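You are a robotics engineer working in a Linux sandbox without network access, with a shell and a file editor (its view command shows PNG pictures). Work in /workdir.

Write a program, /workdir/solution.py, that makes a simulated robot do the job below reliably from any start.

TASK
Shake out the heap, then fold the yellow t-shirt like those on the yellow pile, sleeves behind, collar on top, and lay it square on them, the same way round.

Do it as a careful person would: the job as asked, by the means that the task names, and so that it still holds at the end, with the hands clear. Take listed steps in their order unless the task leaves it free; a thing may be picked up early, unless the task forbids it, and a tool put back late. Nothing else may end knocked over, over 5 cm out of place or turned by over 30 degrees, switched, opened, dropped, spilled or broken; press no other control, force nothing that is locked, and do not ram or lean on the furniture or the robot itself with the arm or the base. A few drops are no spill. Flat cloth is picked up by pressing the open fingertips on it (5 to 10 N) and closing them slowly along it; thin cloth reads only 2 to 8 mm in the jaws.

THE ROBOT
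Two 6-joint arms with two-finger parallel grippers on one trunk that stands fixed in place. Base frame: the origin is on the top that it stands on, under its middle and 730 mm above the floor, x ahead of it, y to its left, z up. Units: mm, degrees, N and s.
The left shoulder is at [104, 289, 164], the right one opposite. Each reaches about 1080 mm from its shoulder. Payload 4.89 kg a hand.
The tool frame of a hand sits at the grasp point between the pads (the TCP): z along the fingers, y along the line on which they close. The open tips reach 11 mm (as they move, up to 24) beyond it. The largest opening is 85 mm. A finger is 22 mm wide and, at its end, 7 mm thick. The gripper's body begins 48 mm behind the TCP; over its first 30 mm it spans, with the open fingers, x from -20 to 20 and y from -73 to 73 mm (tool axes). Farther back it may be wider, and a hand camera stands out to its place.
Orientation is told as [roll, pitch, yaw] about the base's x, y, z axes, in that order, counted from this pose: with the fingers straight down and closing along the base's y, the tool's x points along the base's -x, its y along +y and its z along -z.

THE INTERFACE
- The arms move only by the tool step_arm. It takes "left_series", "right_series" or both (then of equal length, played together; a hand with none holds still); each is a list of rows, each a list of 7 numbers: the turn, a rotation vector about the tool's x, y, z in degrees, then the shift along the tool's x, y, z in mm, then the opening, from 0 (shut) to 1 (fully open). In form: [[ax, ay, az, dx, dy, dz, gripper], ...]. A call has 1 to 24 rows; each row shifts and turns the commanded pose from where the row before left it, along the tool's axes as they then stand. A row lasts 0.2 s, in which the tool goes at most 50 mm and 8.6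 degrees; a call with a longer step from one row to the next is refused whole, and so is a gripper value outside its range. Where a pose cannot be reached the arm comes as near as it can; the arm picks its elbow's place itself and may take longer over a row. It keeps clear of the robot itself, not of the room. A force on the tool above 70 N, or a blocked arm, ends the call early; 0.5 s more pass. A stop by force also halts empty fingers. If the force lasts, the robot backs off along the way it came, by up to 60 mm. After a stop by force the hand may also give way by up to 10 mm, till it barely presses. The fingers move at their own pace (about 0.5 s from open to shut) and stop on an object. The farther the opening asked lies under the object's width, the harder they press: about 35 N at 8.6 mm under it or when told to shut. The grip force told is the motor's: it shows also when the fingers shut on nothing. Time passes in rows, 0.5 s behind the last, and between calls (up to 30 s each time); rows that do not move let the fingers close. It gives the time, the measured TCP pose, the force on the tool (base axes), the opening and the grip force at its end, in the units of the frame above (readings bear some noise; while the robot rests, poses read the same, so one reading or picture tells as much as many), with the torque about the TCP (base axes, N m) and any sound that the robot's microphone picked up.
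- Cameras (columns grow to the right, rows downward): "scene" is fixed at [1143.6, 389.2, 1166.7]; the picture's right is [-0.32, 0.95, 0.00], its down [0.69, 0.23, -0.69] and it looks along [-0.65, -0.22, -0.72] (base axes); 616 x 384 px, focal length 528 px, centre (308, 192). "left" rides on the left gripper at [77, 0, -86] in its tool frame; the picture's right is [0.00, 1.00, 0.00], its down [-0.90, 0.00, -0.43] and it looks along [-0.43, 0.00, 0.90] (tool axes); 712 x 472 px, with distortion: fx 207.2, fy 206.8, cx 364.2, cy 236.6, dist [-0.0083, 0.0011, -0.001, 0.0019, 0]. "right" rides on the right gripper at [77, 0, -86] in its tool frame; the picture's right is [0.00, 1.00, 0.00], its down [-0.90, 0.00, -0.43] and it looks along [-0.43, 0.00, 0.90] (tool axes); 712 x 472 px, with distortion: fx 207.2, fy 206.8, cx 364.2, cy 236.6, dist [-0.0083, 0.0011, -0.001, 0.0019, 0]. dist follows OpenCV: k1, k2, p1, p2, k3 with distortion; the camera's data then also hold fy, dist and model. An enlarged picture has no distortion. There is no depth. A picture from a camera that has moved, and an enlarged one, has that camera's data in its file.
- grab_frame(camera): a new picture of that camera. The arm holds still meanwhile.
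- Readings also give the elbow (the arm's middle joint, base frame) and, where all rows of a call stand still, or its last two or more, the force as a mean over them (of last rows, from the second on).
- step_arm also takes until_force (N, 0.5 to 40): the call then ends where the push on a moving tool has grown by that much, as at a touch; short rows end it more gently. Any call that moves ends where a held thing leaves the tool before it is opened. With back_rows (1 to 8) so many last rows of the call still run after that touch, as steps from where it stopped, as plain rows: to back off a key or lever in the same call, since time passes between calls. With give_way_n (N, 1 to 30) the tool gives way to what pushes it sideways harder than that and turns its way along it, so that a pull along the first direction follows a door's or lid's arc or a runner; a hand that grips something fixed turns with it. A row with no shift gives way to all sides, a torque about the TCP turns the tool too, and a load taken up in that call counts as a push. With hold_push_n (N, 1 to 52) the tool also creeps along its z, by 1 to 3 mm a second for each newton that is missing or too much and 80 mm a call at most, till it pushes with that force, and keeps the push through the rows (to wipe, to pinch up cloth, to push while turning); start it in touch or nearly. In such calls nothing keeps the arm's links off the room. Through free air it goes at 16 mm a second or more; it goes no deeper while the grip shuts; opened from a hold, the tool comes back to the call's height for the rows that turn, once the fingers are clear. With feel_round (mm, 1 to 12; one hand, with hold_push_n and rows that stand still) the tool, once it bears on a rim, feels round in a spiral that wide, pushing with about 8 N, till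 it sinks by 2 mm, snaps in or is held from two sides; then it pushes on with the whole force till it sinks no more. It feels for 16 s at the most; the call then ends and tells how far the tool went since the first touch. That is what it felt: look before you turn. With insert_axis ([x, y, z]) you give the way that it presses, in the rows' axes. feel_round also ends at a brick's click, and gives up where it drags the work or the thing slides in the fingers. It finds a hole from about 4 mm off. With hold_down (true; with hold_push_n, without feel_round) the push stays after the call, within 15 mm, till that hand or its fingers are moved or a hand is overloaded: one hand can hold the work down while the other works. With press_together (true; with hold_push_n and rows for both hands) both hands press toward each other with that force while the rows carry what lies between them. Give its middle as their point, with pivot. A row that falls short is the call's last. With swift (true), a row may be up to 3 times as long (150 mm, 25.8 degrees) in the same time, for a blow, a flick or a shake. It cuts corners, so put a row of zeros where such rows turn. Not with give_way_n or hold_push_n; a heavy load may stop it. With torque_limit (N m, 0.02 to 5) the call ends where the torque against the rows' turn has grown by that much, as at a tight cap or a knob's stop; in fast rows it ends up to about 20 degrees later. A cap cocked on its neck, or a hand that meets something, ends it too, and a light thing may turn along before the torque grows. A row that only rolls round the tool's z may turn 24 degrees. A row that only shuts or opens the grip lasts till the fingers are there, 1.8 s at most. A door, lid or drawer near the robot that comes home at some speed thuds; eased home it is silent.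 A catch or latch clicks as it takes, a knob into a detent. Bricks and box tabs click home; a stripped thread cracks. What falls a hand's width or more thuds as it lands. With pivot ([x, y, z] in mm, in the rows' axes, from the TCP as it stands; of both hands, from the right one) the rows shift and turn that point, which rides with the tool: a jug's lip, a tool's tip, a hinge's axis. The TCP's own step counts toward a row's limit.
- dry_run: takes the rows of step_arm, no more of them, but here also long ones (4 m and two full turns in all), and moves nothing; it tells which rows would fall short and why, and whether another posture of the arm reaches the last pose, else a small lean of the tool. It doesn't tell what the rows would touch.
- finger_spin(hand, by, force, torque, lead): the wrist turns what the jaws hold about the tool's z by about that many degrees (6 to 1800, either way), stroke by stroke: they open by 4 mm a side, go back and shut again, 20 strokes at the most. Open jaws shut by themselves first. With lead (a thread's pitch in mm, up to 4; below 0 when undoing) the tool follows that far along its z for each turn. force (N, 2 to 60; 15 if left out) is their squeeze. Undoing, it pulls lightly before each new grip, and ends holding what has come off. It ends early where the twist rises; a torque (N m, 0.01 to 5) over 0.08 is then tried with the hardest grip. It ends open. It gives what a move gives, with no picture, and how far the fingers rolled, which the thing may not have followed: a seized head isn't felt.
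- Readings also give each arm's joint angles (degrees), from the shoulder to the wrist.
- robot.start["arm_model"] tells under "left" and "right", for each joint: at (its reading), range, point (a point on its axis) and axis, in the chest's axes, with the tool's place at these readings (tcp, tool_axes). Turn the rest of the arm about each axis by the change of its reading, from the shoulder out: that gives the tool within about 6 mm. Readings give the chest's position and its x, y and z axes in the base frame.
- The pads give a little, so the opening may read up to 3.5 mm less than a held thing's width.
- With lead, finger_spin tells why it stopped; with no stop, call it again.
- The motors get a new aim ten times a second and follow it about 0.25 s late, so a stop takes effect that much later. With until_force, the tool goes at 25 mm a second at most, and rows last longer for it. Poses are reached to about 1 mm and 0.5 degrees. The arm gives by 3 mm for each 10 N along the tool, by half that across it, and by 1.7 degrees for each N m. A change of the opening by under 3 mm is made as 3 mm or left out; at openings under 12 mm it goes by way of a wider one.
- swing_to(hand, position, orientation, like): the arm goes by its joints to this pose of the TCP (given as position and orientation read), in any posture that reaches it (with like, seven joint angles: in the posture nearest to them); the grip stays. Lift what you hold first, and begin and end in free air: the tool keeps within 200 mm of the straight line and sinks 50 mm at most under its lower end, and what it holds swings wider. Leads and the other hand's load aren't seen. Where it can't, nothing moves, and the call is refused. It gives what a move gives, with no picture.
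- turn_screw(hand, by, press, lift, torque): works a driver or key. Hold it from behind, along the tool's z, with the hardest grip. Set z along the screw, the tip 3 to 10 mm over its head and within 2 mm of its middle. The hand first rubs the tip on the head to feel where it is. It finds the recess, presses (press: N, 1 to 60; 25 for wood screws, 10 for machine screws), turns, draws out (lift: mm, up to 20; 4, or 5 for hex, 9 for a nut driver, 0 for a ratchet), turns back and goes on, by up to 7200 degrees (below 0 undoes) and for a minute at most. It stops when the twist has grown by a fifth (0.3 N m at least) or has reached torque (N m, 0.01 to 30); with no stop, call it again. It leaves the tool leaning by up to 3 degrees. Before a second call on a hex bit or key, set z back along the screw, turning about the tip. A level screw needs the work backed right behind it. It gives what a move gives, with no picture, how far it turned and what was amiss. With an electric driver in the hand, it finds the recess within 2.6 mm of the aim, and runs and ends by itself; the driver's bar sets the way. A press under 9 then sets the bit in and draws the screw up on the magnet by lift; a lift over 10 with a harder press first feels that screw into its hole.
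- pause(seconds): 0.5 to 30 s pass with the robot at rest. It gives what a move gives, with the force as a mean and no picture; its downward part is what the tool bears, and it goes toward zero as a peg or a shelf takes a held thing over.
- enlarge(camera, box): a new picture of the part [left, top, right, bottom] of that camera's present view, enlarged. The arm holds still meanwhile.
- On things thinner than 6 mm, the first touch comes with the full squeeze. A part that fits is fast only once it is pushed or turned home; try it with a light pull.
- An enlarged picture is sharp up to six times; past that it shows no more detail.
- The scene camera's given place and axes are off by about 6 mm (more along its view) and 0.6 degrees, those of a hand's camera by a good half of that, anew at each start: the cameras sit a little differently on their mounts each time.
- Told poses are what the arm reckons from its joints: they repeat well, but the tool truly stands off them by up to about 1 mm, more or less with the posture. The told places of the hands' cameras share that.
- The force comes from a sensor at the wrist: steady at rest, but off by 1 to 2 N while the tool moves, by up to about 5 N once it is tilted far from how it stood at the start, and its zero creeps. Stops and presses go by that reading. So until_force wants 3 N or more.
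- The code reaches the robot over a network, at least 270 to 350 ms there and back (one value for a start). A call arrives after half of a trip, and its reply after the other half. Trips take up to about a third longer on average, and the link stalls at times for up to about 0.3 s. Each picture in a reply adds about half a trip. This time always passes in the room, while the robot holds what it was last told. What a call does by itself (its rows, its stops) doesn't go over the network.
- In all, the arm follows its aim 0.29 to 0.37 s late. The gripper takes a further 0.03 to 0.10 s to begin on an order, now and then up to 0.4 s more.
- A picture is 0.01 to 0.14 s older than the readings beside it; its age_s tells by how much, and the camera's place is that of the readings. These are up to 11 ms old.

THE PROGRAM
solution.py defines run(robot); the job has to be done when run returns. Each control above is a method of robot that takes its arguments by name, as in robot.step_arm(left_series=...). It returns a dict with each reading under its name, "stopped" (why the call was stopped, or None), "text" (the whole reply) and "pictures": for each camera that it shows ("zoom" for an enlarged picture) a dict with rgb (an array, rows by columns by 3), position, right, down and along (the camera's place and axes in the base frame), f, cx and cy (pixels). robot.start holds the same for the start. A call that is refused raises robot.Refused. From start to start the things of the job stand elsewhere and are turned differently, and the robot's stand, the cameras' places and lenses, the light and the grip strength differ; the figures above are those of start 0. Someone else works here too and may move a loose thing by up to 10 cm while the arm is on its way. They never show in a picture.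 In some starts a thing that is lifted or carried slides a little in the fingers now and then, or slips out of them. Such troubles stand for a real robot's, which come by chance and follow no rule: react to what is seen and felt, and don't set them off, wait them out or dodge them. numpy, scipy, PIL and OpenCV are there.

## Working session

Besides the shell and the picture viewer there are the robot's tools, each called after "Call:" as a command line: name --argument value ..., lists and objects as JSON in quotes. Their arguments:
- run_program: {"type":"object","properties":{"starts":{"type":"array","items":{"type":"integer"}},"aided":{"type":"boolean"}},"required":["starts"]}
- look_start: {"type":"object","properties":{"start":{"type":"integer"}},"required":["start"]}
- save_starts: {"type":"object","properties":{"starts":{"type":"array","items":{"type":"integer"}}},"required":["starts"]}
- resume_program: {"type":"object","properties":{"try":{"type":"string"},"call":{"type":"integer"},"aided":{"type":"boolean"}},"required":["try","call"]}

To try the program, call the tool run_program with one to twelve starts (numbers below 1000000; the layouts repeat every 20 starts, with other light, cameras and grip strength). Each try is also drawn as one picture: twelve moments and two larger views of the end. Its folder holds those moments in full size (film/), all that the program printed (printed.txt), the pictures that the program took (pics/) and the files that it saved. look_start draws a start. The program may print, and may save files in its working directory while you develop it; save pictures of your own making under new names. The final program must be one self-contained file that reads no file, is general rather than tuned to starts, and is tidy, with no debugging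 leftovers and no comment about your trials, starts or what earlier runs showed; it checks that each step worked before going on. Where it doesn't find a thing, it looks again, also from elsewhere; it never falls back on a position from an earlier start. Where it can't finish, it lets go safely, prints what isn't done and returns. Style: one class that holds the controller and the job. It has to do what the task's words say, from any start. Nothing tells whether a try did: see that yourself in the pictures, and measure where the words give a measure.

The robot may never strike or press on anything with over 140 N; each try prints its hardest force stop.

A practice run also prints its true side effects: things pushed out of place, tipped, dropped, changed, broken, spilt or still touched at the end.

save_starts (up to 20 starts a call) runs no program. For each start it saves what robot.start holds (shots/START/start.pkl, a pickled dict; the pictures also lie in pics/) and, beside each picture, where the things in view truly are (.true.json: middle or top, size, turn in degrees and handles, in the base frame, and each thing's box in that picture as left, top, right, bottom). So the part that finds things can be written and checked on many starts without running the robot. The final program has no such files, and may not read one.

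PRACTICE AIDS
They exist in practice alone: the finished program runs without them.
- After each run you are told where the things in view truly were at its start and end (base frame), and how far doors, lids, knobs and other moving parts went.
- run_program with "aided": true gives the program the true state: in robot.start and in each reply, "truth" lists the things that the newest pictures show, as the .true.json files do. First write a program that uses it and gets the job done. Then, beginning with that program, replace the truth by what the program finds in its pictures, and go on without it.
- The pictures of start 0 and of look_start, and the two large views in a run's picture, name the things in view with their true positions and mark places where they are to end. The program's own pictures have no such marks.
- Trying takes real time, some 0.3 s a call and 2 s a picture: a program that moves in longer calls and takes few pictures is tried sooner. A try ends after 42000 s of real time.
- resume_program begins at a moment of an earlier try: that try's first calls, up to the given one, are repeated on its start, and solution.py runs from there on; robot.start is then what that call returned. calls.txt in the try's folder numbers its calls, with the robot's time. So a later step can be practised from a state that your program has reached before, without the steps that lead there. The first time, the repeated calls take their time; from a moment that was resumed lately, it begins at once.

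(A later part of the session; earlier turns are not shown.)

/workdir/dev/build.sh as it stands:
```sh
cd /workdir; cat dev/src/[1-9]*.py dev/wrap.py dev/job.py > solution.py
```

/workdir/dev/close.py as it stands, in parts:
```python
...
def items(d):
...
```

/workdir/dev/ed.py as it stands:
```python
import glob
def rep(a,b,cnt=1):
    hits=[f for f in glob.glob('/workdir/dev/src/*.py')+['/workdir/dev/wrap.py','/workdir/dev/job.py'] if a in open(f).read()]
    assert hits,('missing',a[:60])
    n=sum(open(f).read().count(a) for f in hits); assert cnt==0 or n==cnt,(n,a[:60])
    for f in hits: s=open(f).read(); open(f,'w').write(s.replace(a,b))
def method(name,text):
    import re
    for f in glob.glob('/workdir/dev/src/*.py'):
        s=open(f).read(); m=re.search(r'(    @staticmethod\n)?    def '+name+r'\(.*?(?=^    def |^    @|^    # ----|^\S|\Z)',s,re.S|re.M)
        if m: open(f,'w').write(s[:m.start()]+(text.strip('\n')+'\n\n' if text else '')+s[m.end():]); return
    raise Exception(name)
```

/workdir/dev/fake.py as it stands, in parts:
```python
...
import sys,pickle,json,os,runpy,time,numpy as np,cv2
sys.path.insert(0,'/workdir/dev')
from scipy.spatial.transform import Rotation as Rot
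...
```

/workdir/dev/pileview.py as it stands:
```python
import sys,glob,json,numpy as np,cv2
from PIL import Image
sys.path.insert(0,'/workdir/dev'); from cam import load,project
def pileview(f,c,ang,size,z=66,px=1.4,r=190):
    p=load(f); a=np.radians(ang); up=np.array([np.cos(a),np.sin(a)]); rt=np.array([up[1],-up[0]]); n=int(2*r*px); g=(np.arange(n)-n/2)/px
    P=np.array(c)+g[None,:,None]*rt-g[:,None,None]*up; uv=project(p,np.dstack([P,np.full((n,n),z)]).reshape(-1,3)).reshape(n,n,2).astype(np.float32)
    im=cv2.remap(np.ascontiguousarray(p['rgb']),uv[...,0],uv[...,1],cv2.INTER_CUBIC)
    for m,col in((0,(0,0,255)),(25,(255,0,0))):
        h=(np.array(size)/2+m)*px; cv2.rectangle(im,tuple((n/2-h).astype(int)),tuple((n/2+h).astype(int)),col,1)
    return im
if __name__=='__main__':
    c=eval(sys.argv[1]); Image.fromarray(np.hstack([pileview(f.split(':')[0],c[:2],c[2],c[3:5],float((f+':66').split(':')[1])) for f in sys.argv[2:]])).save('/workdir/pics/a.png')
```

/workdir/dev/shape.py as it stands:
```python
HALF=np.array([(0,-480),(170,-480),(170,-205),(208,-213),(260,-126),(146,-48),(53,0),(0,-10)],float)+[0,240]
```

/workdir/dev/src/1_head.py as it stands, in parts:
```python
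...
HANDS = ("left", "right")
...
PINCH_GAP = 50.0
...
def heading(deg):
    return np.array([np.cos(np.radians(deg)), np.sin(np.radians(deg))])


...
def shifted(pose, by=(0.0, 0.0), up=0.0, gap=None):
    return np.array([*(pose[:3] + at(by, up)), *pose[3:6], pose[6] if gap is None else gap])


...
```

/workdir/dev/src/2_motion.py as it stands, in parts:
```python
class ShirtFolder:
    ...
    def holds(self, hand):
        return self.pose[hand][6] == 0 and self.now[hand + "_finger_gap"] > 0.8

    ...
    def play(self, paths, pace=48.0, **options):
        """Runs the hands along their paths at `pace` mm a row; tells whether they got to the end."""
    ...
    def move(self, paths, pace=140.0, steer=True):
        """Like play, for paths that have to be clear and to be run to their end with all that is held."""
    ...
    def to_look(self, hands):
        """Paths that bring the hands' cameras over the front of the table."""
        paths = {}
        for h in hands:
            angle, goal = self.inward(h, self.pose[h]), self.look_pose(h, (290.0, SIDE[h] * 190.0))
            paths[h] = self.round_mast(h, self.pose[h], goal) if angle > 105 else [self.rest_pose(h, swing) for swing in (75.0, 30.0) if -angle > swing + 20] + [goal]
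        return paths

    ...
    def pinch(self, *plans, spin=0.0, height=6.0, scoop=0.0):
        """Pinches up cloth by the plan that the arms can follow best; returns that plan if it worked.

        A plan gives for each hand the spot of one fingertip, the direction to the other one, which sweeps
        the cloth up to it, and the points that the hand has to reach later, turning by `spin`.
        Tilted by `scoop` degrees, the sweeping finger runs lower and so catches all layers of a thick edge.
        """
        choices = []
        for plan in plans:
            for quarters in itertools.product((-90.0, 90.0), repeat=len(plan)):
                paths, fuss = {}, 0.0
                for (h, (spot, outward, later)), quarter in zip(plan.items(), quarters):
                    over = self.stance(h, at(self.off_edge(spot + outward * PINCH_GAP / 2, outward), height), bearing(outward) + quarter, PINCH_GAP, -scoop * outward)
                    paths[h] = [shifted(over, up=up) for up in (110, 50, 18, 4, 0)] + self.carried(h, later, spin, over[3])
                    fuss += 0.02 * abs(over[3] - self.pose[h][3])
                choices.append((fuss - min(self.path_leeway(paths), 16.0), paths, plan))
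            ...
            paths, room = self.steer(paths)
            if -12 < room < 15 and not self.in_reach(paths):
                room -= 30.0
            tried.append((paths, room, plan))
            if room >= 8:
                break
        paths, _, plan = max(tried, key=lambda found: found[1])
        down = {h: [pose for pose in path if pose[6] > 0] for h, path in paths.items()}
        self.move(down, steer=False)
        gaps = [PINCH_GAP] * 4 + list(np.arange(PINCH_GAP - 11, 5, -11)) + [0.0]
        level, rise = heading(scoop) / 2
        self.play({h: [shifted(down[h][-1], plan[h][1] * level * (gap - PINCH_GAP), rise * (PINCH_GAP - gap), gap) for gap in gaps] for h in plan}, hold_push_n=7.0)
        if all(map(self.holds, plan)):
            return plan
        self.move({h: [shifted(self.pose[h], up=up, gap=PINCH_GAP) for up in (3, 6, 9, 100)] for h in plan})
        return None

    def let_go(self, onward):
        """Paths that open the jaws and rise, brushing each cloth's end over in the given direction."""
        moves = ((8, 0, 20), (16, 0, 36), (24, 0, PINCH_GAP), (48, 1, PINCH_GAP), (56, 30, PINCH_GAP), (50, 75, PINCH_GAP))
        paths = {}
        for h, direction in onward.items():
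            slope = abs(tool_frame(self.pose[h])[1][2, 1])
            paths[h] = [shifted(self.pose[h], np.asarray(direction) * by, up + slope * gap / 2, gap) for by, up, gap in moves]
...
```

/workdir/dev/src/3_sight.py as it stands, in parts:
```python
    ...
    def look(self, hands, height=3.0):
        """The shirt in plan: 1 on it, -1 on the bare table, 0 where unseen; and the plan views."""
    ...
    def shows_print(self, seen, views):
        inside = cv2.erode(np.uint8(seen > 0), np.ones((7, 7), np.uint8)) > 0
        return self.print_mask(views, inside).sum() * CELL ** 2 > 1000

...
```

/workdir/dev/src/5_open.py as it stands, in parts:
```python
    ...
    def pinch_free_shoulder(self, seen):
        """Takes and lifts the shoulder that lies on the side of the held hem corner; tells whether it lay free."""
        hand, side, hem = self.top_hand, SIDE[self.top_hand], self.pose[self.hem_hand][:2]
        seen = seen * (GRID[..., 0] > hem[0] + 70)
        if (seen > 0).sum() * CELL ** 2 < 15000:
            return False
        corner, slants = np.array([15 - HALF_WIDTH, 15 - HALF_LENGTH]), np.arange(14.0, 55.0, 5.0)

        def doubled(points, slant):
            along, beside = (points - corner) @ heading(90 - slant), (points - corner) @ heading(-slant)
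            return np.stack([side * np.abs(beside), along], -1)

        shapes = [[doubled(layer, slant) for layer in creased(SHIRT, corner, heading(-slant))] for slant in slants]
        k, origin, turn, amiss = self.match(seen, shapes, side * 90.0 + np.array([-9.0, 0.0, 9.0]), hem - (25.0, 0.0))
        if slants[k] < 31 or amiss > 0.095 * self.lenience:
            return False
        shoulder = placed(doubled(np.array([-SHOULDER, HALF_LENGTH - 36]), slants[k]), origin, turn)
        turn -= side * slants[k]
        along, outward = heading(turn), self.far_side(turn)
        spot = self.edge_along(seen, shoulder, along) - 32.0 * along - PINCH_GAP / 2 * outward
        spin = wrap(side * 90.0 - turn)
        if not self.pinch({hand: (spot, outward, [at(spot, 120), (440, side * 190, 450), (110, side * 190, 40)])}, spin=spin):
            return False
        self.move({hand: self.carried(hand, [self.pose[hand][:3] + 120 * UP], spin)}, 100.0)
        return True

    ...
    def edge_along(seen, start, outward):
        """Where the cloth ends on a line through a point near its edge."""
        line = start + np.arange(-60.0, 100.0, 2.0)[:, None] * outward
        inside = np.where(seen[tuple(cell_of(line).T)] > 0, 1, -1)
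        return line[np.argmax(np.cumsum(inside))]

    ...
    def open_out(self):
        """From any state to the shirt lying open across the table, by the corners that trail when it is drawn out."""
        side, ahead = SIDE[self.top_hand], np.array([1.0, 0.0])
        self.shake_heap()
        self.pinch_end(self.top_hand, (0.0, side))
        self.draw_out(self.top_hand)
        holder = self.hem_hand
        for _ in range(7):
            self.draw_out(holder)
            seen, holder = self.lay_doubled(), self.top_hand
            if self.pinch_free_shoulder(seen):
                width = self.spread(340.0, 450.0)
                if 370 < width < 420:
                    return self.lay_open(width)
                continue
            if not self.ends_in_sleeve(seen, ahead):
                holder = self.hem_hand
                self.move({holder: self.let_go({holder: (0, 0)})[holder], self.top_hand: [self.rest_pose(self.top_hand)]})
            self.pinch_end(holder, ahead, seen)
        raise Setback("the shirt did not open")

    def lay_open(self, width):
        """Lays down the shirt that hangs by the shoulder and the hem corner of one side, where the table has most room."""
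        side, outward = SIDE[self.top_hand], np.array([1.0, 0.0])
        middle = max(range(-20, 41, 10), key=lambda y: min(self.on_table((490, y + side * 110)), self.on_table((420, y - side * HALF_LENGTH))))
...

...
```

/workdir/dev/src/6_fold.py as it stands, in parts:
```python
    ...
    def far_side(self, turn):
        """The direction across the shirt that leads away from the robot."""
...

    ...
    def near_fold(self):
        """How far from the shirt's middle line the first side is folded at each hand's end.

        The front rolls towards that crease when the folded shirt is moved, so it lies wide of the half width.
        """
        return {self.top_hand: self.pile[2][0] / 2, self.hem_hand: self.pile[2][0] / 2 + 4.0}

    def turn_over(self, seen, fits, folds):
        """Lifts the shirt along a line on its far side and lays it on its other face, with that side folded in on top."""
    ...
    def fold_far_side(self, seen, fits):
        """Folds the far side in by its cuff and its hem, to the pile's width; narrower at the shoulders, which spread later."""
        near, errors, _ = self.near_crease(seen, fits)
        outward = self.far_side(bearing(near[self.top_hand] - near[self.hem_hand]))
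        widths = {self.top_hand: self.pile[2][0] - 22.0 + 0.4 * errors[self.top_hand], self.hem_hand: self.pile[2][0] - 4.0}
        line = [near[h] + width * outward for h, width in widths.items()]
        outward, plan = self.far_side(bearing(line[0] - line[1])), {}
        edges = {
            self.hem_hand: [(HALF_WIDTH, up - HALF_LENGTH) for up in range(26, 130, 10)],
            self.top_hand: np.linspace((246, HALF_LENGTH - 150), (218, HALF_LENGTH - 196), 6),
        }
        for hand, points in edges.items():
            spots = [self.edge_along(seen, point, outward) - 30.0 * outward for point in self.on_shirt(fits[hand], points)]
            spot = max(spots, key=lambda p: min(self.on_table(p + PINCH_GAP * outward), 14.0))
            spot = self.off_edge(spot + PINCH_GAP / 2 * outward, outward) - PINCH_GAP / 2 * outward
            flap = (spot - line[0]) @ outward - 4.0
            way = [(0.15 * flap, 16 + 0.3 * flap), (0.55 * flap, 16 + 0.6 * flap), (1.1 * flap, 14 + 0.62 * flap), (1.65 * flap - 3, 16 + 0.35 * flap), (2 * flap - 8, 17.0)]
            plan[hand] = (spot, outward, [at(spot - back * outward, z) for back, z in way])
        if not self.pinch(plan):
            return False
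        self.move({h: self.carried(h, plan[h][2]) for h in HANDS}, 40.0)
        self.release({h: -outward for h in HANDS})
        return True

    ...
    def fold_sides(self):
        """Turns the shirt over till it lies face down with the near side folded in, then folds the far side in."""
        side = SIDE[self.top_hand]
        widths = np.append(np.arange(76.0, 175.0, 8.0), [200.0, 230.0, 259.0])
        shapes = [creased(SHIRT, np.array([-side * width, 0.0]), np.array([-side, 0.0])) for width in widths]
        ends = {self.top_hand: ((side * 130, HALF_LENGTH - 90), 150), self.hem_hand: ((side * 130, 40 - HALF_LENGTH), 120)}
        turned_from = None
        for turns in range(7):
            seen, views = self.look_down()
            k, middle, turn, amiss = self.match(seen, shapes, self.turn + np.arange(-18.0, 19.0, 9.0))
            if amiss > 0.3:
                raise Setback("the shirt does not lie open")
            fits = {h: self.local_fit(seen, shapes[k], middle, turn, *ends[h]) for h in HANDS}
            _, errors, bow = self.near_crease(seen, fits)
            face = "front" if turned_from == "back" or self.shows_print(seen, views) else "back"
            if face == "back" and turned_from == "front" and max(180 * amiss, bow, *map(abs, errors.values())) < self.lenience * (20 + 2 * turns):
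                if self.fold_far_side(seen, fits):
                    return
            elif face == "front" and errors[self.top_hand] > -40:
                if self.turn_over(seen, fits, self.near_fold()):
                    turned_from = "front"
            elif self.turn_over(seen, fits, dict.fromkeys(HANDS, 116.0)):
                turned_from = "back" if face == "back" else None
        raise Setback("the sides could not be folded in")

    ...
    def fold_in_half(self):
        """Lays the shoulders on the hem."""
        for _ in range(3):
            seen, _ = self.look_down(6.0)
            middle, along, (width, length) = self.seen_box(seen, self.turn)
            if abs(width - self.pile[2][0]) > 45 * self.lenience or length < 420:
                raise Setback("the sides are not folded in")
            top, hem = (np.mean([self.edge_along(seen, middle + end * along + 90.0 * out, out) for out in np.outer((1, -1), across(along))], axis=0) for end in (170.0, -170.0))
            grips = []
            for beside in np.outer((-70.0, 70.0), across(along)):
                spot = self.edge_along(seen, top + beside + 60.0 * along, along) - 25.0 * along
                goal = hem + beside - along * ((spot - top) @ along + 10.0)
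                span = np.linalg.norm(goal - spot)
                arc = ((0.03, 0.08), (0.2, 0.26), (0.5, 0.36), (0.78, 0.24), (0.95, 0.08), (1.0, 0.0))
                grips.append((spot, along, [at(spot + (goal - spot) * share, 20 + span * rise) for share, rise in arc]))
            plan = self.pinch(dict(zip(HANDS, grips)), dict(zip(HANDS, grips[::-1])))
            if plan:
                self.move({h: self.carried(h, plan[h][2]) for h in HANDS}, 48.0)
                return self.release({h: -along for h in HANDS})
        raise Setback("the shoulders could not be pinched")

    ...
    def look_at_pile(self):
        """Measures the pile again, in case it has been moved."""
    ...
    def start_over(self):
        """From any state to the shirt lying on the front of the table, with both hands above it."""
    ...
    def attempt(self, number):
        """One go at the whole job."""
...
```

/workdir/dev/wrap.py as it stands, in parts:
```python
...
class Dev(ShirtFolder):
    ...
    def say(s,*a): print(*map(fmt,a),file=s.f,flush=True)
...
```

```bash
cd /workdir/dev; cat > /tmp/e.py <<'E'
import sys; sys.path.insert(0,'/workdir/dev')
from ed import *
rep('''self.now[hand + "_finger_gap"] > 0.8''','''self.now[hand + "_finger_gap"] > 0.4''')
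rep('''        self.move(down, steer=False)
        gaps = [PINCH_GAP] * 4 + list(np.arange(PINCH_GAP - 11, 5, -11)) + [0.0]
        level, rise = heading(scoop) / 2
        self.play({h: [shifted(down[h][-1], plan[h][1] * level * (gap - PINCH_GAP), rise * (PINCH_GAP - gap), gap) for gap in gaps] for h in plan}, hold_push_n=7.0)
        if all(map(self.holds, plan)):
            return plan
        self.move({h: [shifted(self.pose[h], up=up, gap=PINCH_GAP) for up in (3, 6, 9, 100)] for h in plan})
        return None
''','''        gaps = [PINCH_GAP] * 4 + list(np.arange(PINCH_GAP - 11, 5, -11)) + [0.0]
        level, rise = heading(scoop) / 2
        for _ in range(3):
            self.move(down, steer=False)
            self.play({h: [shifted(down[h][-1], plan[h][1] * level * (gap - PINCH_GAP), rise * (PINCH_GAP - gap), gap) for gap in gaps] for h in down}, hold_push_n=7.0)
            empty = [h for h in plan if not self.holds(h)]
            if not empty:
                return plan
            if len(empty) == len(plan) or not set(empty) <= set(down):
                break
            down = {h: [shifted(self.pose[h], up=30)] + [shifted(down[h][-1], -9.0 * plan[h][1], up) for up in (30, 28, 14, 4, 0)] for h in empty}
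        self.move({h: [shifted(self.pose[h], up=up, gap=PINCH_GAP) for up in (3, 6, 9, 100)] for h in plan})
        return None
''')
rep('''        Tilted by `scoop` degrees, the sweeping finger runs lower and so catches all layers of a thick edge.
''','''        Tilted by `scoop` degrees, the sweeping finger runs lower and so catches all layers of a thick edge.
        Where one of two hands stays empty, it tries again farther in on the cloth.
''')
rep('''        if slants[k] < 31 or amiss > 0.095 * self.lenience:''','''        if slants[k] < 31 or amiss > (0.105 if slants[k] > 36 else 0.095) * self.lenience:''')
rep('''                if 370 < width < 420:
                    return self.lay_open(width)
                continue''','''                if 352 < width < 422:
                    return self.lay_open(width)
                holder = self.hem_hand
                continue''')
rep('''                spot = self.edge_along(seen, top + beside + 60.0 * along, along) - 25.0 * along
''','''                line = top + beside + 60.0 * along
                spot = line + along * ((self.edge_along(seen, line + 8.0 * self.far_side(self.turn), along) - line) @ along - 29.0)
''')
rep('''        return {self.top_hand: self.pile[2][0] / 2, self.hem_hand: self.pile[2][0] / 2 + 4.0}''','''        return {self.top_hand: self.pile[2][0] / 2 - 1.0, self.hem_hand: self.pile[2][0] / 2 + 3.0}''')
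rep('''self.pile[2][0] - 22.0 + 0.4 * errors[self.top_hand], self.hem_hand: self.pile[2][0] - 4.0}''','''self.pile[2][0] - 14.0 + 0.6 * errors[self.top_hand], self.hem_hand: self.pile[2][0] - 6.0 + 0.3 * errors[self.hem_hand]}''')
rep('''        turned_from = None
        for turns in range(7):''','''        turned_from, aim, drift = None, None, 10.0
        for turns in range(7):''')
rep('''            face = "front" if turned_from == "back" or self.shows_print(seen, views) else "back"
            if face == "back" and turned_from == "front" and max(180 * amiss, bow, *map(abs, errors.values())) < self.lenience * (20 + 2 * turns):
                if self.fold_far_side(seen, fits):
                    return
            elif face == "front" and errors[self.top_hand] > -40:
                if self.turn_over(seen, fits, self.near_fold()):
                    turned_from = "front"
            elif self.turn_over(seen, fits, dict.fromkeys(HANDS, 116.0)):
                turned_from = "back" if face == "back" else None
''','''            if aim:
                drift = (drift + np.clip(np.mean([self.near_fold()[h] + errors[h] - aim[h] for h in HANDS]), -4.0, 26.0)) / 2
            face, aim = "front" if turned_from == "back" or self.shows_print(seen, views) else "back", None
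            if face == "back" and turned_from == "front" and max(180 * amiss, bow, *map(abs, errors.values())) < self.lenience * (17 + 2 * turns):
                if self.fold_far_side(seen, fits):
                    return
                continue
            final = face == "front" and errors[self.top_hand] > -40
            folds = {h: (width if final else 124.0) - drift for h, width in self.near_fold().items()}
            if self.turn_over(seen, fits, folds):
                turned_from, aim = "front" if final else "back" if face == "back" else None, folds
''')
rep('''        """Turns the shirt over till it lies face down with the near side folded in, then folds the far side in."""''','''        """Turns the shirt over till it lies face down with the near side folded in, then folds the far side in.

        The crease comes out a little wide of the line along which the shirt was lifted; that drift is made up for.
        """''')
E
python3 /tmp/e.py; sh build.sh; cat fake.py | head -120
```

```text
# a crude stand-in (one-layer cloth, no self collision) to catch plain mistakes before spending simulator time
import sys,pickle,json,os,runpy,time,numpy as np,cv2
sys.path.insert(0,'/workdir/dev')
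from scipy.spatial.transform import Rotation as Rot
from scipy.sparse import coo_matrix
from scipy.sparse.csgraph import dijkstra
from cam import project
R0=np.diag([-1.,1,-1])
HALF=np.array([(0,-240),(170,-240),(170,70),(215,40),(265,140),(165,222),(60,240),(0,225)],float)
exec(open('/workdir/dev/shape.py').read()) if os.path.exists('/workdir/dev/shape.py') else None
def reach(gap): return 11+57*(np.sqrt(1-(gap/114-0.1045)**2)-0.766)
def rot2(a): c,s=np.cos(np.radians(a)),np.sin(np.radians(a)); return np.array([[c,-s],[s,c]])
class Fake:
    class Refused(Exception): pass
    def __init__(s,n,aided=True):
        s.rng=np.random.default_rng(n); n%=20; s.aided=aided
        st=pickle.load(open(f'/workdir/shots/{n}/start.pkl','rb')); t=json.load(open(f'/workdir/shots/{n}/pics/000_scene.true.json'))['things'][0]
        s.cams={k:dict(v) for k,v in st['pictures'].items()}; s.s={k:v for k,v in st.items() if k!='pictures'}
        s.pose={h:(np.array(st[h+'_position'],float),R0.copy()) for h in('left','right')}; s.gap={h:85. for h in s.pose}; s.held={}; s.t=0.; s.k=0; s.cand={}
        corner,ang={0:((610,-55),45),1:((600,-50),45),2:((690,-10),45),3:((680,-10),45),4:((610,-50),45),5:((640,40),45),7:((580,10),-45),9:((640,-30),-45),10:((570,0),45),12:((690,-20),45),14:((590,0),45),17:((610,-10),45),18:((680,15),45),8:((690,0),45),11:((680,0),45)}.get(n,((610,-45),45))
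        s.A=rot2(ang); s.c=np.array(corner,float); s.sg=1 if ang>0 else -1
        s.pile=s.c+s.A@([-927,585] if ang>0 else [-927,-215]); s.pileyaw=ang-90+s.rng.uniform(-6,6)
        poly=np.vstack([HALF,(HALF*[-1,1])[-2:0:-1]]).astype(np.float32); g=22.
        I,J=np.meshgrid(np.arange(-14,15),np.arange(-13,14),indexing='ij'); U=np.stack([I*g,J*g],-1)
        d=np.array([[cv2.pointPolygonTest(poly,tuple(map(float,u)),True) for u in r] for r in U]); ok=d>-13
        idx=np.where(ok,np.cumsum(ok).reshape(ok.shape)-1,-1); s.U=U[ok].copy(); I,J=I[ok],J[ok]
        dense=np.vstack([np.linspace(poly[i],poly[(i+1)%len(poly)],80) for i in range(len(poly))])
        for i in np.where(d[ok]<9)[0]: s.U[i]=dense[np.linalg.norm(dense-s.U[i],axis=1).argmin()]
        s.key=[int(np.linalg.norm(s.U-k,axis=1).argmin()) for k in (HALF[1],HALF[1]*[-1,1],HALF[4],HALF[4]*[-1,1],HALF[-1])]
        P=np.pad(idx,2,constant_values=-1); sh=lambda a,b:P[2+a:P.shape[0]-2+a,2+b:P.shape[1]-2+b][ok]; me=np.arange(len(s.U)); s.groups=[]
        for a,b,k in((1,0,1),(0,1,1),(1,1,.6),(1,-1,.6),(2,0,.05),(0,2,.05)):
            o=sh(a,b); col=((I if a else J)//max(abs(a),abs(b)))%2
            for c in(0,1):
                m=(o>=0)&(col==c); s.groups.append((me[m],o[m],np.linalg.norm(s.U[me[m]]-s.U[o[m]],axis=1),k))
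        T=np.vstack([np.stack([me,sh(1,0),sh(1,1)],1),np.stack([me,sh(1,1),sh(0,1)],1)]); s.T=T[(T>=0).all(1)]
        e=[np.concatenate([g[i] for g in s.groups[:8]]) for i in range(3)]; s.geo=dijkstra(coo_matrix((e[2]+1e-6,(e[0],e[1])),shape=(len(me),)*2),directed=False)
        s.geo=np.minimum(s.geo,np.linalg.norm(s.U[:,None]-s.U[None],axis=2)*1.02)
        r=np.linalg.norm(s.U,axis=1); th=np.arctan2(s.U[:,1],s.U[:,0])+s.rng.uniform(0,6); rr=r*(0.33+0.12*np.sin(5*th+r/60))
        s.X=np.stack([t['centre'][0]+rr*np.cos(th),t['centre'][1]+rr*np.sin(th),np.maximum(2,125-r*0.6)],1); s.V=np.zeros_like(s.X); s.awake=False; s.stamp=-r/1000
        if os.environ.get('FLAT'):
            sd=1; a=sd*85+s.rng.uniform(-5,5); u=s.U*[(-1 if os.environ['FLAT']=='down' else 1),1]; s.X=np.c_[u@rot2(a-90).T+[235,-20],np.full(len(u),2.)]
        s.start=s.reply(list(s.cams))
    def floor(s,X):
        l=(X[:,:2]-s.c)@s.A; on=(l[:,0]<0)&(l[:,0]>-1280)&(l[:,1]*s.sg>0)&(l[:,1]*s.sg<800); z=np.where(on&(X[:,2]>-25),2.,-728.)
        l=(X[:,:2]-s.pile)@rot2(s.pileyaw); return np.where((abs(l[:,0])<113)&(abs(l[:,1])<101)&(X[:,2]>30),52.,z)
    def advance(s,new,T=0.2):
        n=int(T/0.004); old=dict(s.pose); s.pose=dict(old,**new); s.t+=T
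        if not s.awake: return
        X,V,dt=s.X,s.V,0.004; w=np.ones(len(X))
        for h,(i,_) in s.held.items(): w[i]=0
        G=[(a,b,L,(k*w[a]/np.maximum(w[a]+w[b],1e-9))[:,None],(k*w[b]/np.maximum(w[a]+w[b],1e-9))[:,None]) for a,b,L,k in s.groups]
        for k in range(1,n+1):
            X0=X.copy(); V[:,2]-=9810*dt; V*=0.975; X=X+V*dt; fl=s.floor(X0)
            for h,(i,loc) in s.held.items():
                X[i]=(old[h][0]+loc@old[h][1].T)*(1-k/n)+(s.pose[h][0]+loc@s.pose[h][1].T)*k/n
                d=X-X[i[0]]; r=np.linalg.norm(d,axis=1)+1e-9; X=X-d*(w*np.maximum(0,r-s.geo[i[0]]-6)/r)[:,None]
            for a,b,L,wa,wb in G:
                d=X[b]-X[a]; r=np.sqrt((d*d).sum(1))+1e-9; d*=(1-L/r)[:,None]; X[a]+=wa*d; X[b]-=wb*d
            pen=np.maximum(fl-X[:,2],0)*w; X[:,2]+=pen; d=(X-X0)[:,:2]; r=np.linalg.norm(d,axis=1)+1e-9; X[:,:2]-=d*np.minimum(1,1.5*pen/r)[:,None]
            V=(X-X0)/dt
        s.stamp=np.where(X[:,2]>fl+14,s.t+X[:,2]/1e4,s.stamp); s.X,s.V=X,V
        if not s.held and abs(V).max()<25: s.awake=False
    def grip(s,h,g):
        p,R=s.pose[h]; loc=(s.X-p)@R
        if g<s.gap[h]-1 and h not in s.held:
            m=np.where((abs(loc[:,0])<17)&(abs(loc[:,1])<s.gap[h]/2+6)&(loc[:,2]>-30)&(loc[:,2]<reach(g)+6))[0]; s.cand[h]=np.union1d(s.cand.get(h,[]),m).astype(int)
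            if g<8:
                m=s.cand.pop(h)
                if len(m): m=m[np.argsort(abs(loc[m,1]))]; l=loc[m]*[1,0.1,0]; l[:,2]=np.minimum(22,8+abs(loc[m,1])*0.5); s.held[h]=(m,l); s.awake=True
        if g>s.gap[h]+1: s.cand.pop(h,None)
        if g>12 and h in s.held: del s.held[h]
        s.gap[h]=g
    def step_arm(s,left_series=None,right_series=None,**k):
        ser={h:r for h,r in(('left',left_series),('right',right_series)) if r}; lim=3 if k.get('swift') else 1; n=len(next(iter(ser.values()))); stopped=None
        assert n<=24 and all(len(r)==n for r in ser.values())
        for i in range(n):
            new={}
            for h,rs in ser.items():
                r=rs[i]; assert np.linalg.norm(r[3:6])<=50*lim and np.linalg.norm(r[:3])<=8.6*lim and 0<=r[6]<=1,r
                p,R=s.pose[h]; p=p+R@r[3:6]; R=R@Rot.from_rotvec(r[:3],degrees=True).as_matrix(); tip=p+R[:,2]*reach(r[6]*85); fl=s.floor(np.array([[tip[0],tip[1],100]]))[0]
                if k.get('hold_push_n'): p=p+R[:,2]*np.clip((tip[2]-fl)/-R[2,2],-20,4)
                elif k.get('until_force') and tip[2]<fl: p=p+[0,0,fl-tip[2]]; stopped='touch: the force on the tool changed by as much as was asked'
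                elif tip[2]<fl-6: print('FAKE: rammed',h,tip.round())
                new[h]=(p,R)
            if k.get('until_force') and len(s.held)==2:
                geo=s.geo[s.held['left'][0][0],s.held['right'][0][0]]-5; d0=np.linalg.norm(s.pose['left'][0]-s.pose['right'][0]); d1=np.linalg.norm(new['left'][0]-new['right'][0])
                if d1>geo: f=np.clip((geo-d0)/(d1-d0),0,1); new={h:(s.pose[h][0]*(1-f)+f*new[h][0],new[h][1]) for h in new}; stopped='force'
            s.advance(new)
            for h,rs in ser.items(): s.grip(h,rs[i][6]*85)
            if stopped: break
        s.advance({},0.4); s.t+=0.5; return s.reply([],stopped)
    def dry_run(s,**k): s.t+=0.35; return dict(s.reply([]),text="every row is in reach")
    def pause(s,seconds): s.advance({},seconds); return s.reply([])
    def grab_frame(s,camera): s.t+=0.45; return s.reply([camera])
    def reply(s,cams,stopped=None):
        r=dict(s.s); r.update(t=round(s.t,1),stopped=stopped,text='',pictures={c:s.render(c) for c in cams})
        for h,(p,R) in s.pose.items():
            r[h+'_position']=p.round(1).tolist(); r[h+'_orientation']=Rot.from_matrix(R@R0.T).as_euler('xyz',degrees=True).tolist(); r[h+'_finger_gap']=4. if h in s.held else round(s.gap[h],1); r[h+'_contact_force']=[0,0,0.]
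        if s.aided: r['truth']=[dict(name='yellow band t-shirt',centre=s.X.mean(0).round().tolist(),own_corners=s.X[s.key[:4]].round().tolist(),neck=s.X[s.key[4]].round().tolist(),lies_open=0,top_z=s.X[:,2].max())]
        return r
    def render(s,c):
        p=dict(s.cams[c]); H,W=p['rgb'].shape[:2]
        if c!='scene':
            P,R=s.pose[c]; p.update(position=P+R@[77,0,-86.],right=R@[0,1.,0],down=R@[-.9024,0,-.431],along=R@[-.431,0,.9024],dist=np.zeros(5))
        u,v=np.meshgrid(np.arange(W),np.arange(H)); D=p['along']+((u-p['cx'])/p['f'])[...,None]*p['right']+((v-p['cy'])/p.get('fy',p['f']))[...,None]*p['down']
        hit=lambda z:(p['position'][:2]+D[...,:2]*((z-p['position'][2])/np.minimum(D[...,2:],-1e-6)))
        im=np.zeros((H,W,3),np.uint8); im[:]=(180,108,58); l=(hit(0)-s.c)@s.A
        im[(l[...,0]<0)&(l[...,0]>-1280)&(l[...,1]*s.sg>0)&(l[...,1]*s.sg<800)]=(98,116,86); im[np.linalg.norm(hit(0),axis=-1)<48]=(110,110,110)
        l=(hit(9)-s.pile)@rot2(s.pileyaw); im[(abs(l[...,0])<140)&(abs(l[...,1])<115)]=(175,140,90)
        for z in(15,32,50): l=(hit(z)-s.pile)@rot2(s.pileyaw); im[(abs(l[...,0])<113)&(abs(l[...,1])<101)]=(120+z,95+z,35)
        r=np.hypot(l[...,0]+40,l[...,1]); im[r<46]=(58,48,36); im[r<14]=(200,100,35)
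        uv=project(p,s.X); Z=s.X[:,2]+np.argsort(np.argsort(s.stamp))/len(s.X)*8; Q=np.c_[s.X[:,:2],Z][s.T]; N=np.cross(Q[:,1]-Q[:,0],Q[:,2]-Q[:,0]); N/=np.linalg.norm(N,axis=1)[:,None]+1e-9
        to=p['position']-Q.mean(1); front=(N*to).sum(1)>0; m=s.U[s.T].mean(1); r=np.hypot(m[:,0],m[:,1]-70)
        for i in np.argsort(Q[:,:,2].mean(1)):
            q=uv[s.T[i]]
            if abs(q).max()<3000: cv2.fillConvexPoly(im,(q*16).astype(np.int32),tuple((np.array((200,100,35) if front[i] and r[i]<14 else (58,48,36) if front[i] and r[i]<46 else (190,150,45))*(0.7+0.3*abs(N[i,2]))).tolist()),shift=4)
        if c!='scene':
            o=(85-s.gap[c])*0.85
            for sg in(1,-1): cv2.fillPoly(im,[np.array([(364+sg*x,y) for x,y in((76-o,274),(95-o,274),(140-o,335),(200-o/2,340),(340,472),(0,472),(0,395),(100-o,395),(105-o,365))],np.int32)],(35,33,30))
        p['rgb']=np.clip(im+s.rng.normal(0,2,im.shape),0,255).astype(np.uint8); s.k+=1; cv2.imwrite(f'f{s.k:03d}_{c}.png',p['rgb'][...,::-1]); return p
```

```bash
cd /workdir/dev; cat > job.py <<'E'
def job(s):
    import os
    s.lenience=float(os.environ.get('LEN',1))
    if os.environ.get('FLAT'): s.open_out=lambda: s.move(s.to_look(HANDS))
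    for number in range(4):
        try: s.attempt(number); s.say('DONE')
        except Setback as e: s.say('SETBACK',e)
        if hasattr(s,'arrived'):
            if s.now["t"]<330: s.start_over(); s.look(HANDS); s.look_at_pile()
            return
        if s.now["t"]>190 or os.environ.get('FLAT'): return
E
sh build.sh; (LEN=2.5 FLAT=up python3 fake.py 0 >/dev/null 2>&1; tail -32 /tmp/fake/0/log.txt | cut -c1-160); (LEN=2.5 FLAT=down python3 fake.py 7 > /dev/null 2>&1; tail -22 /tmp/fake/7/log.txt | cut -c1-160)
```

```text
[6|81.1] lay_on_pile   l[138,-74,22,-119,-17,-9] F0 g4.0/0 r[68,-199,22,61,-1,-27] F0 g4.0/0
[6|83.2] lay_on_pile   l[124,-66,101,-119,-17,-9] F0 g50.0/0
[7|85.7] lay_on_pile   l[359,-60,365,0,-4,0] F0 g85.0/0
    truth [[186,-266,2],[279,-208,2],[207,-89,2],[185,-94,2],[241,-240,2]] open 0 top 52
    pic swung #15
[7|87.8] lay_on_pile   l[430,420,330,-10,0,0] F0 g85.0/0
[8|94.6] lay_on_pile   r[-573,-291,72,45,0,0] F0 g4.0/0
[8|96.7] lay_on_pile   r[-609,-255,147,45,0,0] F0 g50.0/0
[8|98.4] misfit   r[-494,-237,335,120,2,-3] F0 g85.0/0
    truth [[-383,-352,52],[-306,-358,2],[-431,-231,52],[-250,-227,2],[-376,-380,45]] open 0 top 97
    pic misfit #16
[8|100.0] misfit   r[-494,-237,215,120,2,-3] F0 g85.0/0
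    pic close #17
SETBACK the shirt does not show its front on the pile
[8|102.1] raise_hands   l[430,420,338,-10,0,0] F0 g50.0/0
[8|104.0] raise_hands   r[-494,-237,308,120,2,-3] F0 g50.0/0
[9|108.1] start_over   l[359,190,475,0,-4,0] F0 g85.0/0 r[359,-190,475,0,-4,0] F0 g85.0/0
[9|112.1] fetch   l[430,420,330,-10,0,0] F0 g85.0/0 r[-144,-211,485,85,0,-4] F0 g85.0/0
[9|113.4] fetch   r[-250,-186,445,120,2,-3] F0 g85.0/0
[10|116.2] fetch   r[-453,-292,72,90,0,0] F0 g50.0/0
[10|118.9] fetch PINCH  r[-478,-292,52,90,0,0] F0 g4.0/0
[10|120.8] start_over   l[430,420,330,-10,0,0] F0 g85.0/0 r[-478,-292,400,90,-5,1] F0 g4.0/0
[11|126.1] start_over   r[290,-60,90,45,8,14] F0 g4.0/0
[11|128.2] start_over   r[290,-60,167,45,8,14] F0 g50.0/0
[11|129.7] start_over   l[359,190,475,0,-4,0] F0 g85.0/0 r[359,-190,475,0,-4,0] F0 g85.0/0
    truth [[297,-107,2],[330,-23,2],[342,-71,2],[321,-17,2],[253,-108,2]] open 0 top 69
    view 5 job #21 #22
[11|133.5] look_at_pile   r[-144,-211,485,85,0,-4] F0 g85.0/0
[11|135.0] measure_pile   r[-494,-237,385,120,2,-3] F0 g85.0/0
[11|136.9] look_at_pile   r[-144,-211,485,85,0,-4] F0 g85.0/0
[11|139.8] look_at_pile   r[359,-190,475,0,-4,0] F0 g85.0/0
pile ([-459,-297],-46,[203,227]) right
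    pic misfit #19
[14|124.4] misfit   l[-262,453,215,-120,2,3] F0 g85.0/0
    pic close #20
SETBACK the shirt does not show its front on the pile
[14|126.6] raise_hands   r[430,-420,338,10,0,0] F0 g50.0/0
[14|128.5] raise_hands   l[-262,453,308,-120,2,3] F0 g50.0/0
[15|132.4] start_over   l[359,190,475,0,-4,0] F0 g85.0/0 r[359,-190,475,0,-4,0] F0 g85.0/0
[15|136.4] fetch   r[430,-420,330,10,0,0] F0 g85.0/0 l[-144,211,485,-85,0,4] F0 g85.0/0
[15|137.7] fetch   l[-134,294,445,-120,2,3] F0 g85.0/0
[16|141.0] fetch   l[-222,519,72,-90,0,12] F0 g50.0/0
[16|143.7] fetch PINCH  l[-247,524,52,-90,0,12] F0 g4.0/0
[16|145.8] start_over   r[430,-420,330,10,0,0] F0 g85.0/0 l[-247,524,400,-90,1,15] F0 g4.0/0
[17|151.1] start_over   l[290,60,90,-45,8,-14] F0 g4.0/0
[17|153.2] start_over   l[290,60,167,-45,8,-14] F0 g50.0/0
[17|154.7] start_over   l[359,190,475,0,-4,0] F0 g85.0/0 r[359,-190,475,0,-4,0] F0 g85.0/0
    truth [[350,41,11],[350,42,2],[259,110,2],[328,44,2],[237,-9,21]] open 0 top 66
    view 6 job #24 #25
[17|158.5] look_at_pile   l[-144,211,485,-85,0,4] F0 g85.0/0
[17|160.0] measure_pile   l[-262,453,385,-120,2,3] F0 g85.0/0
[17|161.9] look_at_pile   l[-144,211,485,-85,0,4] F0 g85.0/0
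[17|164.8] look_at_pile   l[359,190,475,0,-4,0] F0 g85.0/0
pile ([-227,513],-135,[204,226]) left
```

Call:
run_program --starts '[20,21,22,23,27,29]' --aided true

```text
start 20: the program ran to its end; ended at 257 s after 124 calls; force stops 0; side effects: none; picture: runs/020_start20/film.png
truly, at the start (base frame, mm): yellow band t-shirt middle [338.0, 51.0, 35.0], its own corners (two of the hem, then the upper outer ends) [[266.0, 15.0, 2.0], [323.0, 68.0, 1.0], [402.0, -27.0, 1.0], [250.0, 84.0, 3.0]], the middle of its top edge [445.0, 51.0, 2.0], 17% lying open
truly, at the end (base frame, mm): yellow band t-shirt middle [290.0, -25.0, 33.0], its own corners (two of the hem, then the upper outer ends) [[339.0, 60.0, 2.0], [311.0, 40.0, 2.0], [232.0, -28.0, 1.0], [377.0, -41.0, 1.0]], the middle of its top edge [283.0, -70.0, 33.0], 16% lying open

start 21: the program ran to its end; ended at 279 s after 125 calls; force stops 0; side effects: none; picture: runs/020_start21/film.png
truly, at the start (base frame, mm): yellow band t-shirt middle [352.0, 51.0, 35.0], its own corners (two of the hem, then the upper outer ends) [[293.0, -4.0, 2.0], [332.0, 63.0, 1.0], [434.0, -5.0, 1.0], [257.0, 57.0, 3.0]], the middle of its top edge [453.0, 82.0, 2.0], 17% lying open
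truly, at the end (base frame, mm): yellow band t-shirt middle [308.0, -23.0, 33.0], its own corners (two of the hem, then the upper outer ends) [[288.0, -56.0, 3.0], [276.0, 9.0, 2.0], [312.0, -85.0, 55.0], [338.0, -53.0, 35.0]], the middle of its top edge [286.0, -114.0, 4.0], 17% lying open

start 22: the program ran to its end; ended at 333 s after 148 calls; force stops 0; side effects: none; picture: runs/020_start22/film.png
truly, at the start (base frame, mm): yellow band t-shirt middle [348.0, 211.0, 35.0], its own corners (two of the hem, then the upper outer ends) [[291.0, 154.0, 2.0], [329.0, 223.0, 1.0], [432.0, 156.0, 1.0], [254.0, 215.0, 3.0]], the middle of its top edge [449.0, 244.0, 2.0], 17% lying open
truly, at the end (base frame, mm): yellow band t-shirt middle [-327.0, -157.0, 63.0], its own corners (two of the hem, then the upper outer ends) [[-203.0, -198.0, 59.0], [-233.0, -231.0, 56.0], [-267.0, -119.0, 68.0], [-361.0, -174.0, 59.0]], the middle of its top edge [-249.0, -235.0, 61.0], 26% lying open; folded yellow band t-shirt middle [-334.0, -173.0, 40.0], turned -130.0 degrees; folded yellow band t-shirt middle [-342.0, -174.0, 19.0], turned -132.0 degrees; shirt board middle [-339.0, -177.0, 5.0], turned -131.0 degrees

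start 23: the program ran to its end; ended at 273 s after 128 calls; force stops 0; side effects: none; picture: runs/020_start23/film.png
truly, at the start (base frame, mm): yellow band t-shirt middle [386.0, 165.0, 35.0], its own corners (two of the hem, then the upper outer ends) [[318.0, 121.0, 2.0], [369.0, 181.0, 1.0], [457.0, 94.0, 1.0], [294.0, 189.0, 3.0]], the middle of its top edge [492.0, 176.0, 2.0], 17% lying open
truly, at the end (base frame, mm): yellow band t-shirt middle [299.0, -21.0, 33.0], its own corners (two of the hem, then the upper outer ends) [[396.0, 14.0, 7.0], [359.0, 19.0, 4.0], [347.0, -47.0, 32.0], [282.0, -61.0, 39.0]], the middle of its top edge [294.0, -125.0, 5.0], 17% lying open

start 27: the program ran to its end; ended at 371 s after 174 calls; force stops 0; side effects: none; picture: runs/020_start27/film.png
truly, at the start (base frame, mm): yellow band t-shirt middle [180.0, -155.0, 35.0], its own corners (two of the hem, then the upper outer ends) [[110.0, -115.0, 2.0], [186.0, -133.0, 1.0], [150.0, -251.0, 1.0], [159.0, -63.0, 3.0]], the middle of its top edge [239.0, -244.0, 2.0], 17% lying open
truly, at the end (base frame, mm): yellow band t-shirt middle [312.0, 55.0, 39.0], its own corners (two of the hem, then the upper outer ends) [[327.0, 83.0, 5.0], [284.0, 34.0, 1.0], [292.0, 0.0, 85.0], [420.0, 11.0, 1.0]], the middle of its top edge [325.0, 12.0, 29.0], 15% lying open

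start 29: the program ran to its end; ended at 197 s after 96 calls; force stops 0; side effects: wj tee is still touched; picture: runs/020_start29/film.png
truly, at the start (base frame, mm): yellow band t-shirt middle [213.0, -245.0, 35.0], its own corners (two of the hem, then the upper outer ends) [[151.0, -192.0, 2.0], [223.0, -224.0, 1.0], [166.0, -333.0, 1.0], [209.0, -150.0, 3.0]], the middle of its top edge [254.0, -343.0, 2.0], 17% lying open
truly, at the end (base frame, mm): yellow band t-shirt middle [169.0, 168.0, 15.0], its own corners (two of the hem, then the upper outer ends) [[277.0, 108.0, 10.0], [228.0, 56.0, 11.0], [223.0, 195.0, 23.0], [167.0, 230.0, 21.0]], the middle of its top edge [239.0, 80.0, 14.0], 24% lying open; folded yellow band t-shirt middle [-146.0, 514.0, 40.0], turned 138.0 degrees; folded yellow band t-shirt middle [-147.0, 522.0, 19.0], turned 135.0 degrees; shirt board middle [-151.0, 520.0, 5.0], turned 136.0 degrees
```

```bash
cd /workdir; for n in 20 21 22 23 27 29; do echo == $n; grep -E "^pile|width|crease|box|result|SETB|STOP|CRASH|DONE|SHORT [^s]|fetch PINCH|half PINCH|pile PINCH" runs/020_start$n/log.txt | sed 's/ fits.*//' | cut -c1-130; done; cd dev; python3 close.py 020 20 21 22 23 27 29
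```

```text
== 20
pile ([-455,-299],-45,[202,223]) right edges 564 676
    width 493
    width 407
    crease {l:32 r:24} 14
    crease {l:20 r:24} 6
    crease {l:-2.00 r:-8} 4
    crease {l:-2.00 r:-8} 4
    box [202,-24] 90 [183,477]
[2251|159.7] fold_in_half PINCH  l[268,181,9,-180,-36,0] F10 g2.1/22 r[127,187,6,180,-12,0] F6 g3.7/21
pile ([-460,-293],-44,[201,206]) right
    box [210,-162] 88 [197,231]
[2587|188.8] lay_on_pile PINCH  l[286,-83,11,-182,-24,-8] F4 g7.6/20 r[134,-77,9,-2,-12,-9] F5 g7.1/20
result (29,21)
SETBACK the shirt lies up to 29 mm off square on the pile
[3435|233.7] fetch PINCH  r[-479,-289,57,90,0,0] F6 g3.2/15
pile ([-455,-299],-45,[202,229]) right
== 21
pile ([-461,-295],-45,[199,226]) right edges 564 668
    width 522
    width 378
    crease {l:44 r:44} 14
    crease {l:32 r:20} 8
    crease {l:8 r:0.00} 2.00
    crease {l:8 r:0.00} 2.00
    box [218,-26] 90 [200,472]
[2538|169.8] fold_in_half PINCH  l[149,185,8,0,-24,0] F10 g2.8/15 r[288,178,6,180,-24,0] F7 g0.0/8
[2663|174.9] fold_in_half PINCH  r[290,168,8,180,-24,0] F9 g2.5/17
pile ([-461,-295],-45,[199,226]) right
    box [225,-149] 86 [207,233]
[3107|204.3] lay_on_pile PINCH  l[308,-71,11,-184,-25,-7] F6 g7.8/9 r[147,-61,9,-4,-13,-8] F4 g6.5/26
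result (17,25)
SETBACK the shirt lies up to 25 mm off square on the pile
[3874|251.9] fetch PINCH  r[-480,-291,60,90,0,0] F7 g9.3/38
pile ([-465,-295],-45,[199,226]) right
== 22
pile ([-332,-176],-40,[196,223]) right edges 772 672
    width 504
    width 496
    width 500
    width 495
    width 503
    width 397
    crease {l:30 r:46} 10
    crease {l:-10 r:-14} 2.00
    crease {l:-10 r:-14} 2.00
    box [225,-20] 89 [182,475]
[4784|278.5] fold_in_half PINCH  l[159,201,9,-1,-37,1] F14 g2.6/22 r[299,177,10,179,-36,1] F11 g2.0/11
pile ([-332,-176],-41,[197,224]) right
    box [221,-167] 88 [189,230]
[5161|309.6] lay_on_pile PINCH  l[292,-89,11,-182,-24,-9] F7 g7.3/18 r[149,-82,9,-2,-12,-9] F6 g5.3/31
result (18,19)
DONE
== 23
pile ([-380,-149],-52,[202,228]) right edges 784 640
    width 551
    width 403
    crease {l:42 r:52} 10
    crease {l:26 r:34} 8
    crease {l:-6 r:0.00} 4
    crease {l:-6 r:0.00} 4
    box [201,-11] 92 [194,480]
[2365|165.1] fold_in_half PINCH  l[127,200,9,3,-36,-1] F10 g4.1/9 r[268,194,10,182,-36,-1] F12 g0.0/15
[2477|170.1] fold_in_half PINCH  r[270,183,9,182,-36,-1] F12 g5.9/12
pile ([-380,-149],-52,[202,227]) right
    box [213,-145] 86 [199,233]
[2874|203.5] lay_on_pile PINCH  l[290,-68,10,-184,-24,-8] F4 g7.6/16 r[139,-57,9,-4,-12,-8] F4 g7.6/16
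result (10,14)
DONE
[3765|248.6] fetch PINCH  r[-398,-137,62,90,0,0] F6 g7.6/22
pile ([-384,-148],-53,[201,226]) right
== 27
pile ([-211,515],-133,[202,227]) left edges 796 624
    width 465
    width 432
    width 354
    crease {l:44 r:-40} 16
    width 305
    crease {l:44 r:-40} 88
    width 311
    crease {l:18 r:-4} 22
    width 314
    crease {l:38 r:40} 18
    width 342
    crease {l:6 r:-2.00} 10
    crease {l:6 r:-2.00} 10
    box [184,-76] 92 [202,472]
[4094|251.0] fold_in_half PINCH  l[249,130,8,2,-24,0] F9 g0.0/16 r[107,137,4,2,0,0] F8 g2.0/31
[4218|256.1] fold_in_half PINCH  l[248,119,7,2,-24,-1] F9 g4.4/39
[4440|264.5] fold_in_half  SHORT None l[277,-314,51,2,-31,10] F1 g50.3/0 r[134,-327,39,2,-17,-43] F1 g50.3/0
[4483|266.8] raise_hands  SHORT None l[277,-314,164,2,-43,9] F1 g50.3/0
pile ([-210,515],-133,[201,222]) left
    box [200,-212] 88 [213,233]
[4679|292.5] lay_on_pile PINCH  l[118,-126,12,-2,0,-9] F2 g6.8/34 r[285,-131,10,-2,-13,-9] F3 g8.3/6
result (26,39)
SETBACK the shirt lies up to 39 mm off square on the pile
[5570|348.0] fetch PINCH  l[-231,522,64,-90,0,12] F3 g4.1/39
pile ([-211,517],-133,[201,226]) left
== 29
pile ([-153,511],-135,[199,220]) left edges 776 780
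    width 529
    width 390
    crease {l:46 r:62} 20
    crease {l:32 r:24} 10
    crease {l:0.00 r:-4} 6
    crease {l:0.00 r:-4} 6
    box [240,-17] 91 [193,473]
[2151|155.5] fold_in_half PINCH  l[165,193,8,1,-24,0] F9 g3.6/27 r[306,184,8,181,-24,0] F7 g2.0/4
pile ([-152,512],-137,[201,219]) left
    box [241,-141] 93 [198,231]
[2522|186.2] lay_on_pile PINCH  l[159,-64,9,-177,1,-9] F6 g4.8/27 r[306,-56,8,3,-36,-11] F3 g6.0/15
[2872|197.0] lay_on_pile  SHORT None r[204,242,161,34,-33,-14] F3 g85.2/0
SETBACK a hand did not arrive
```

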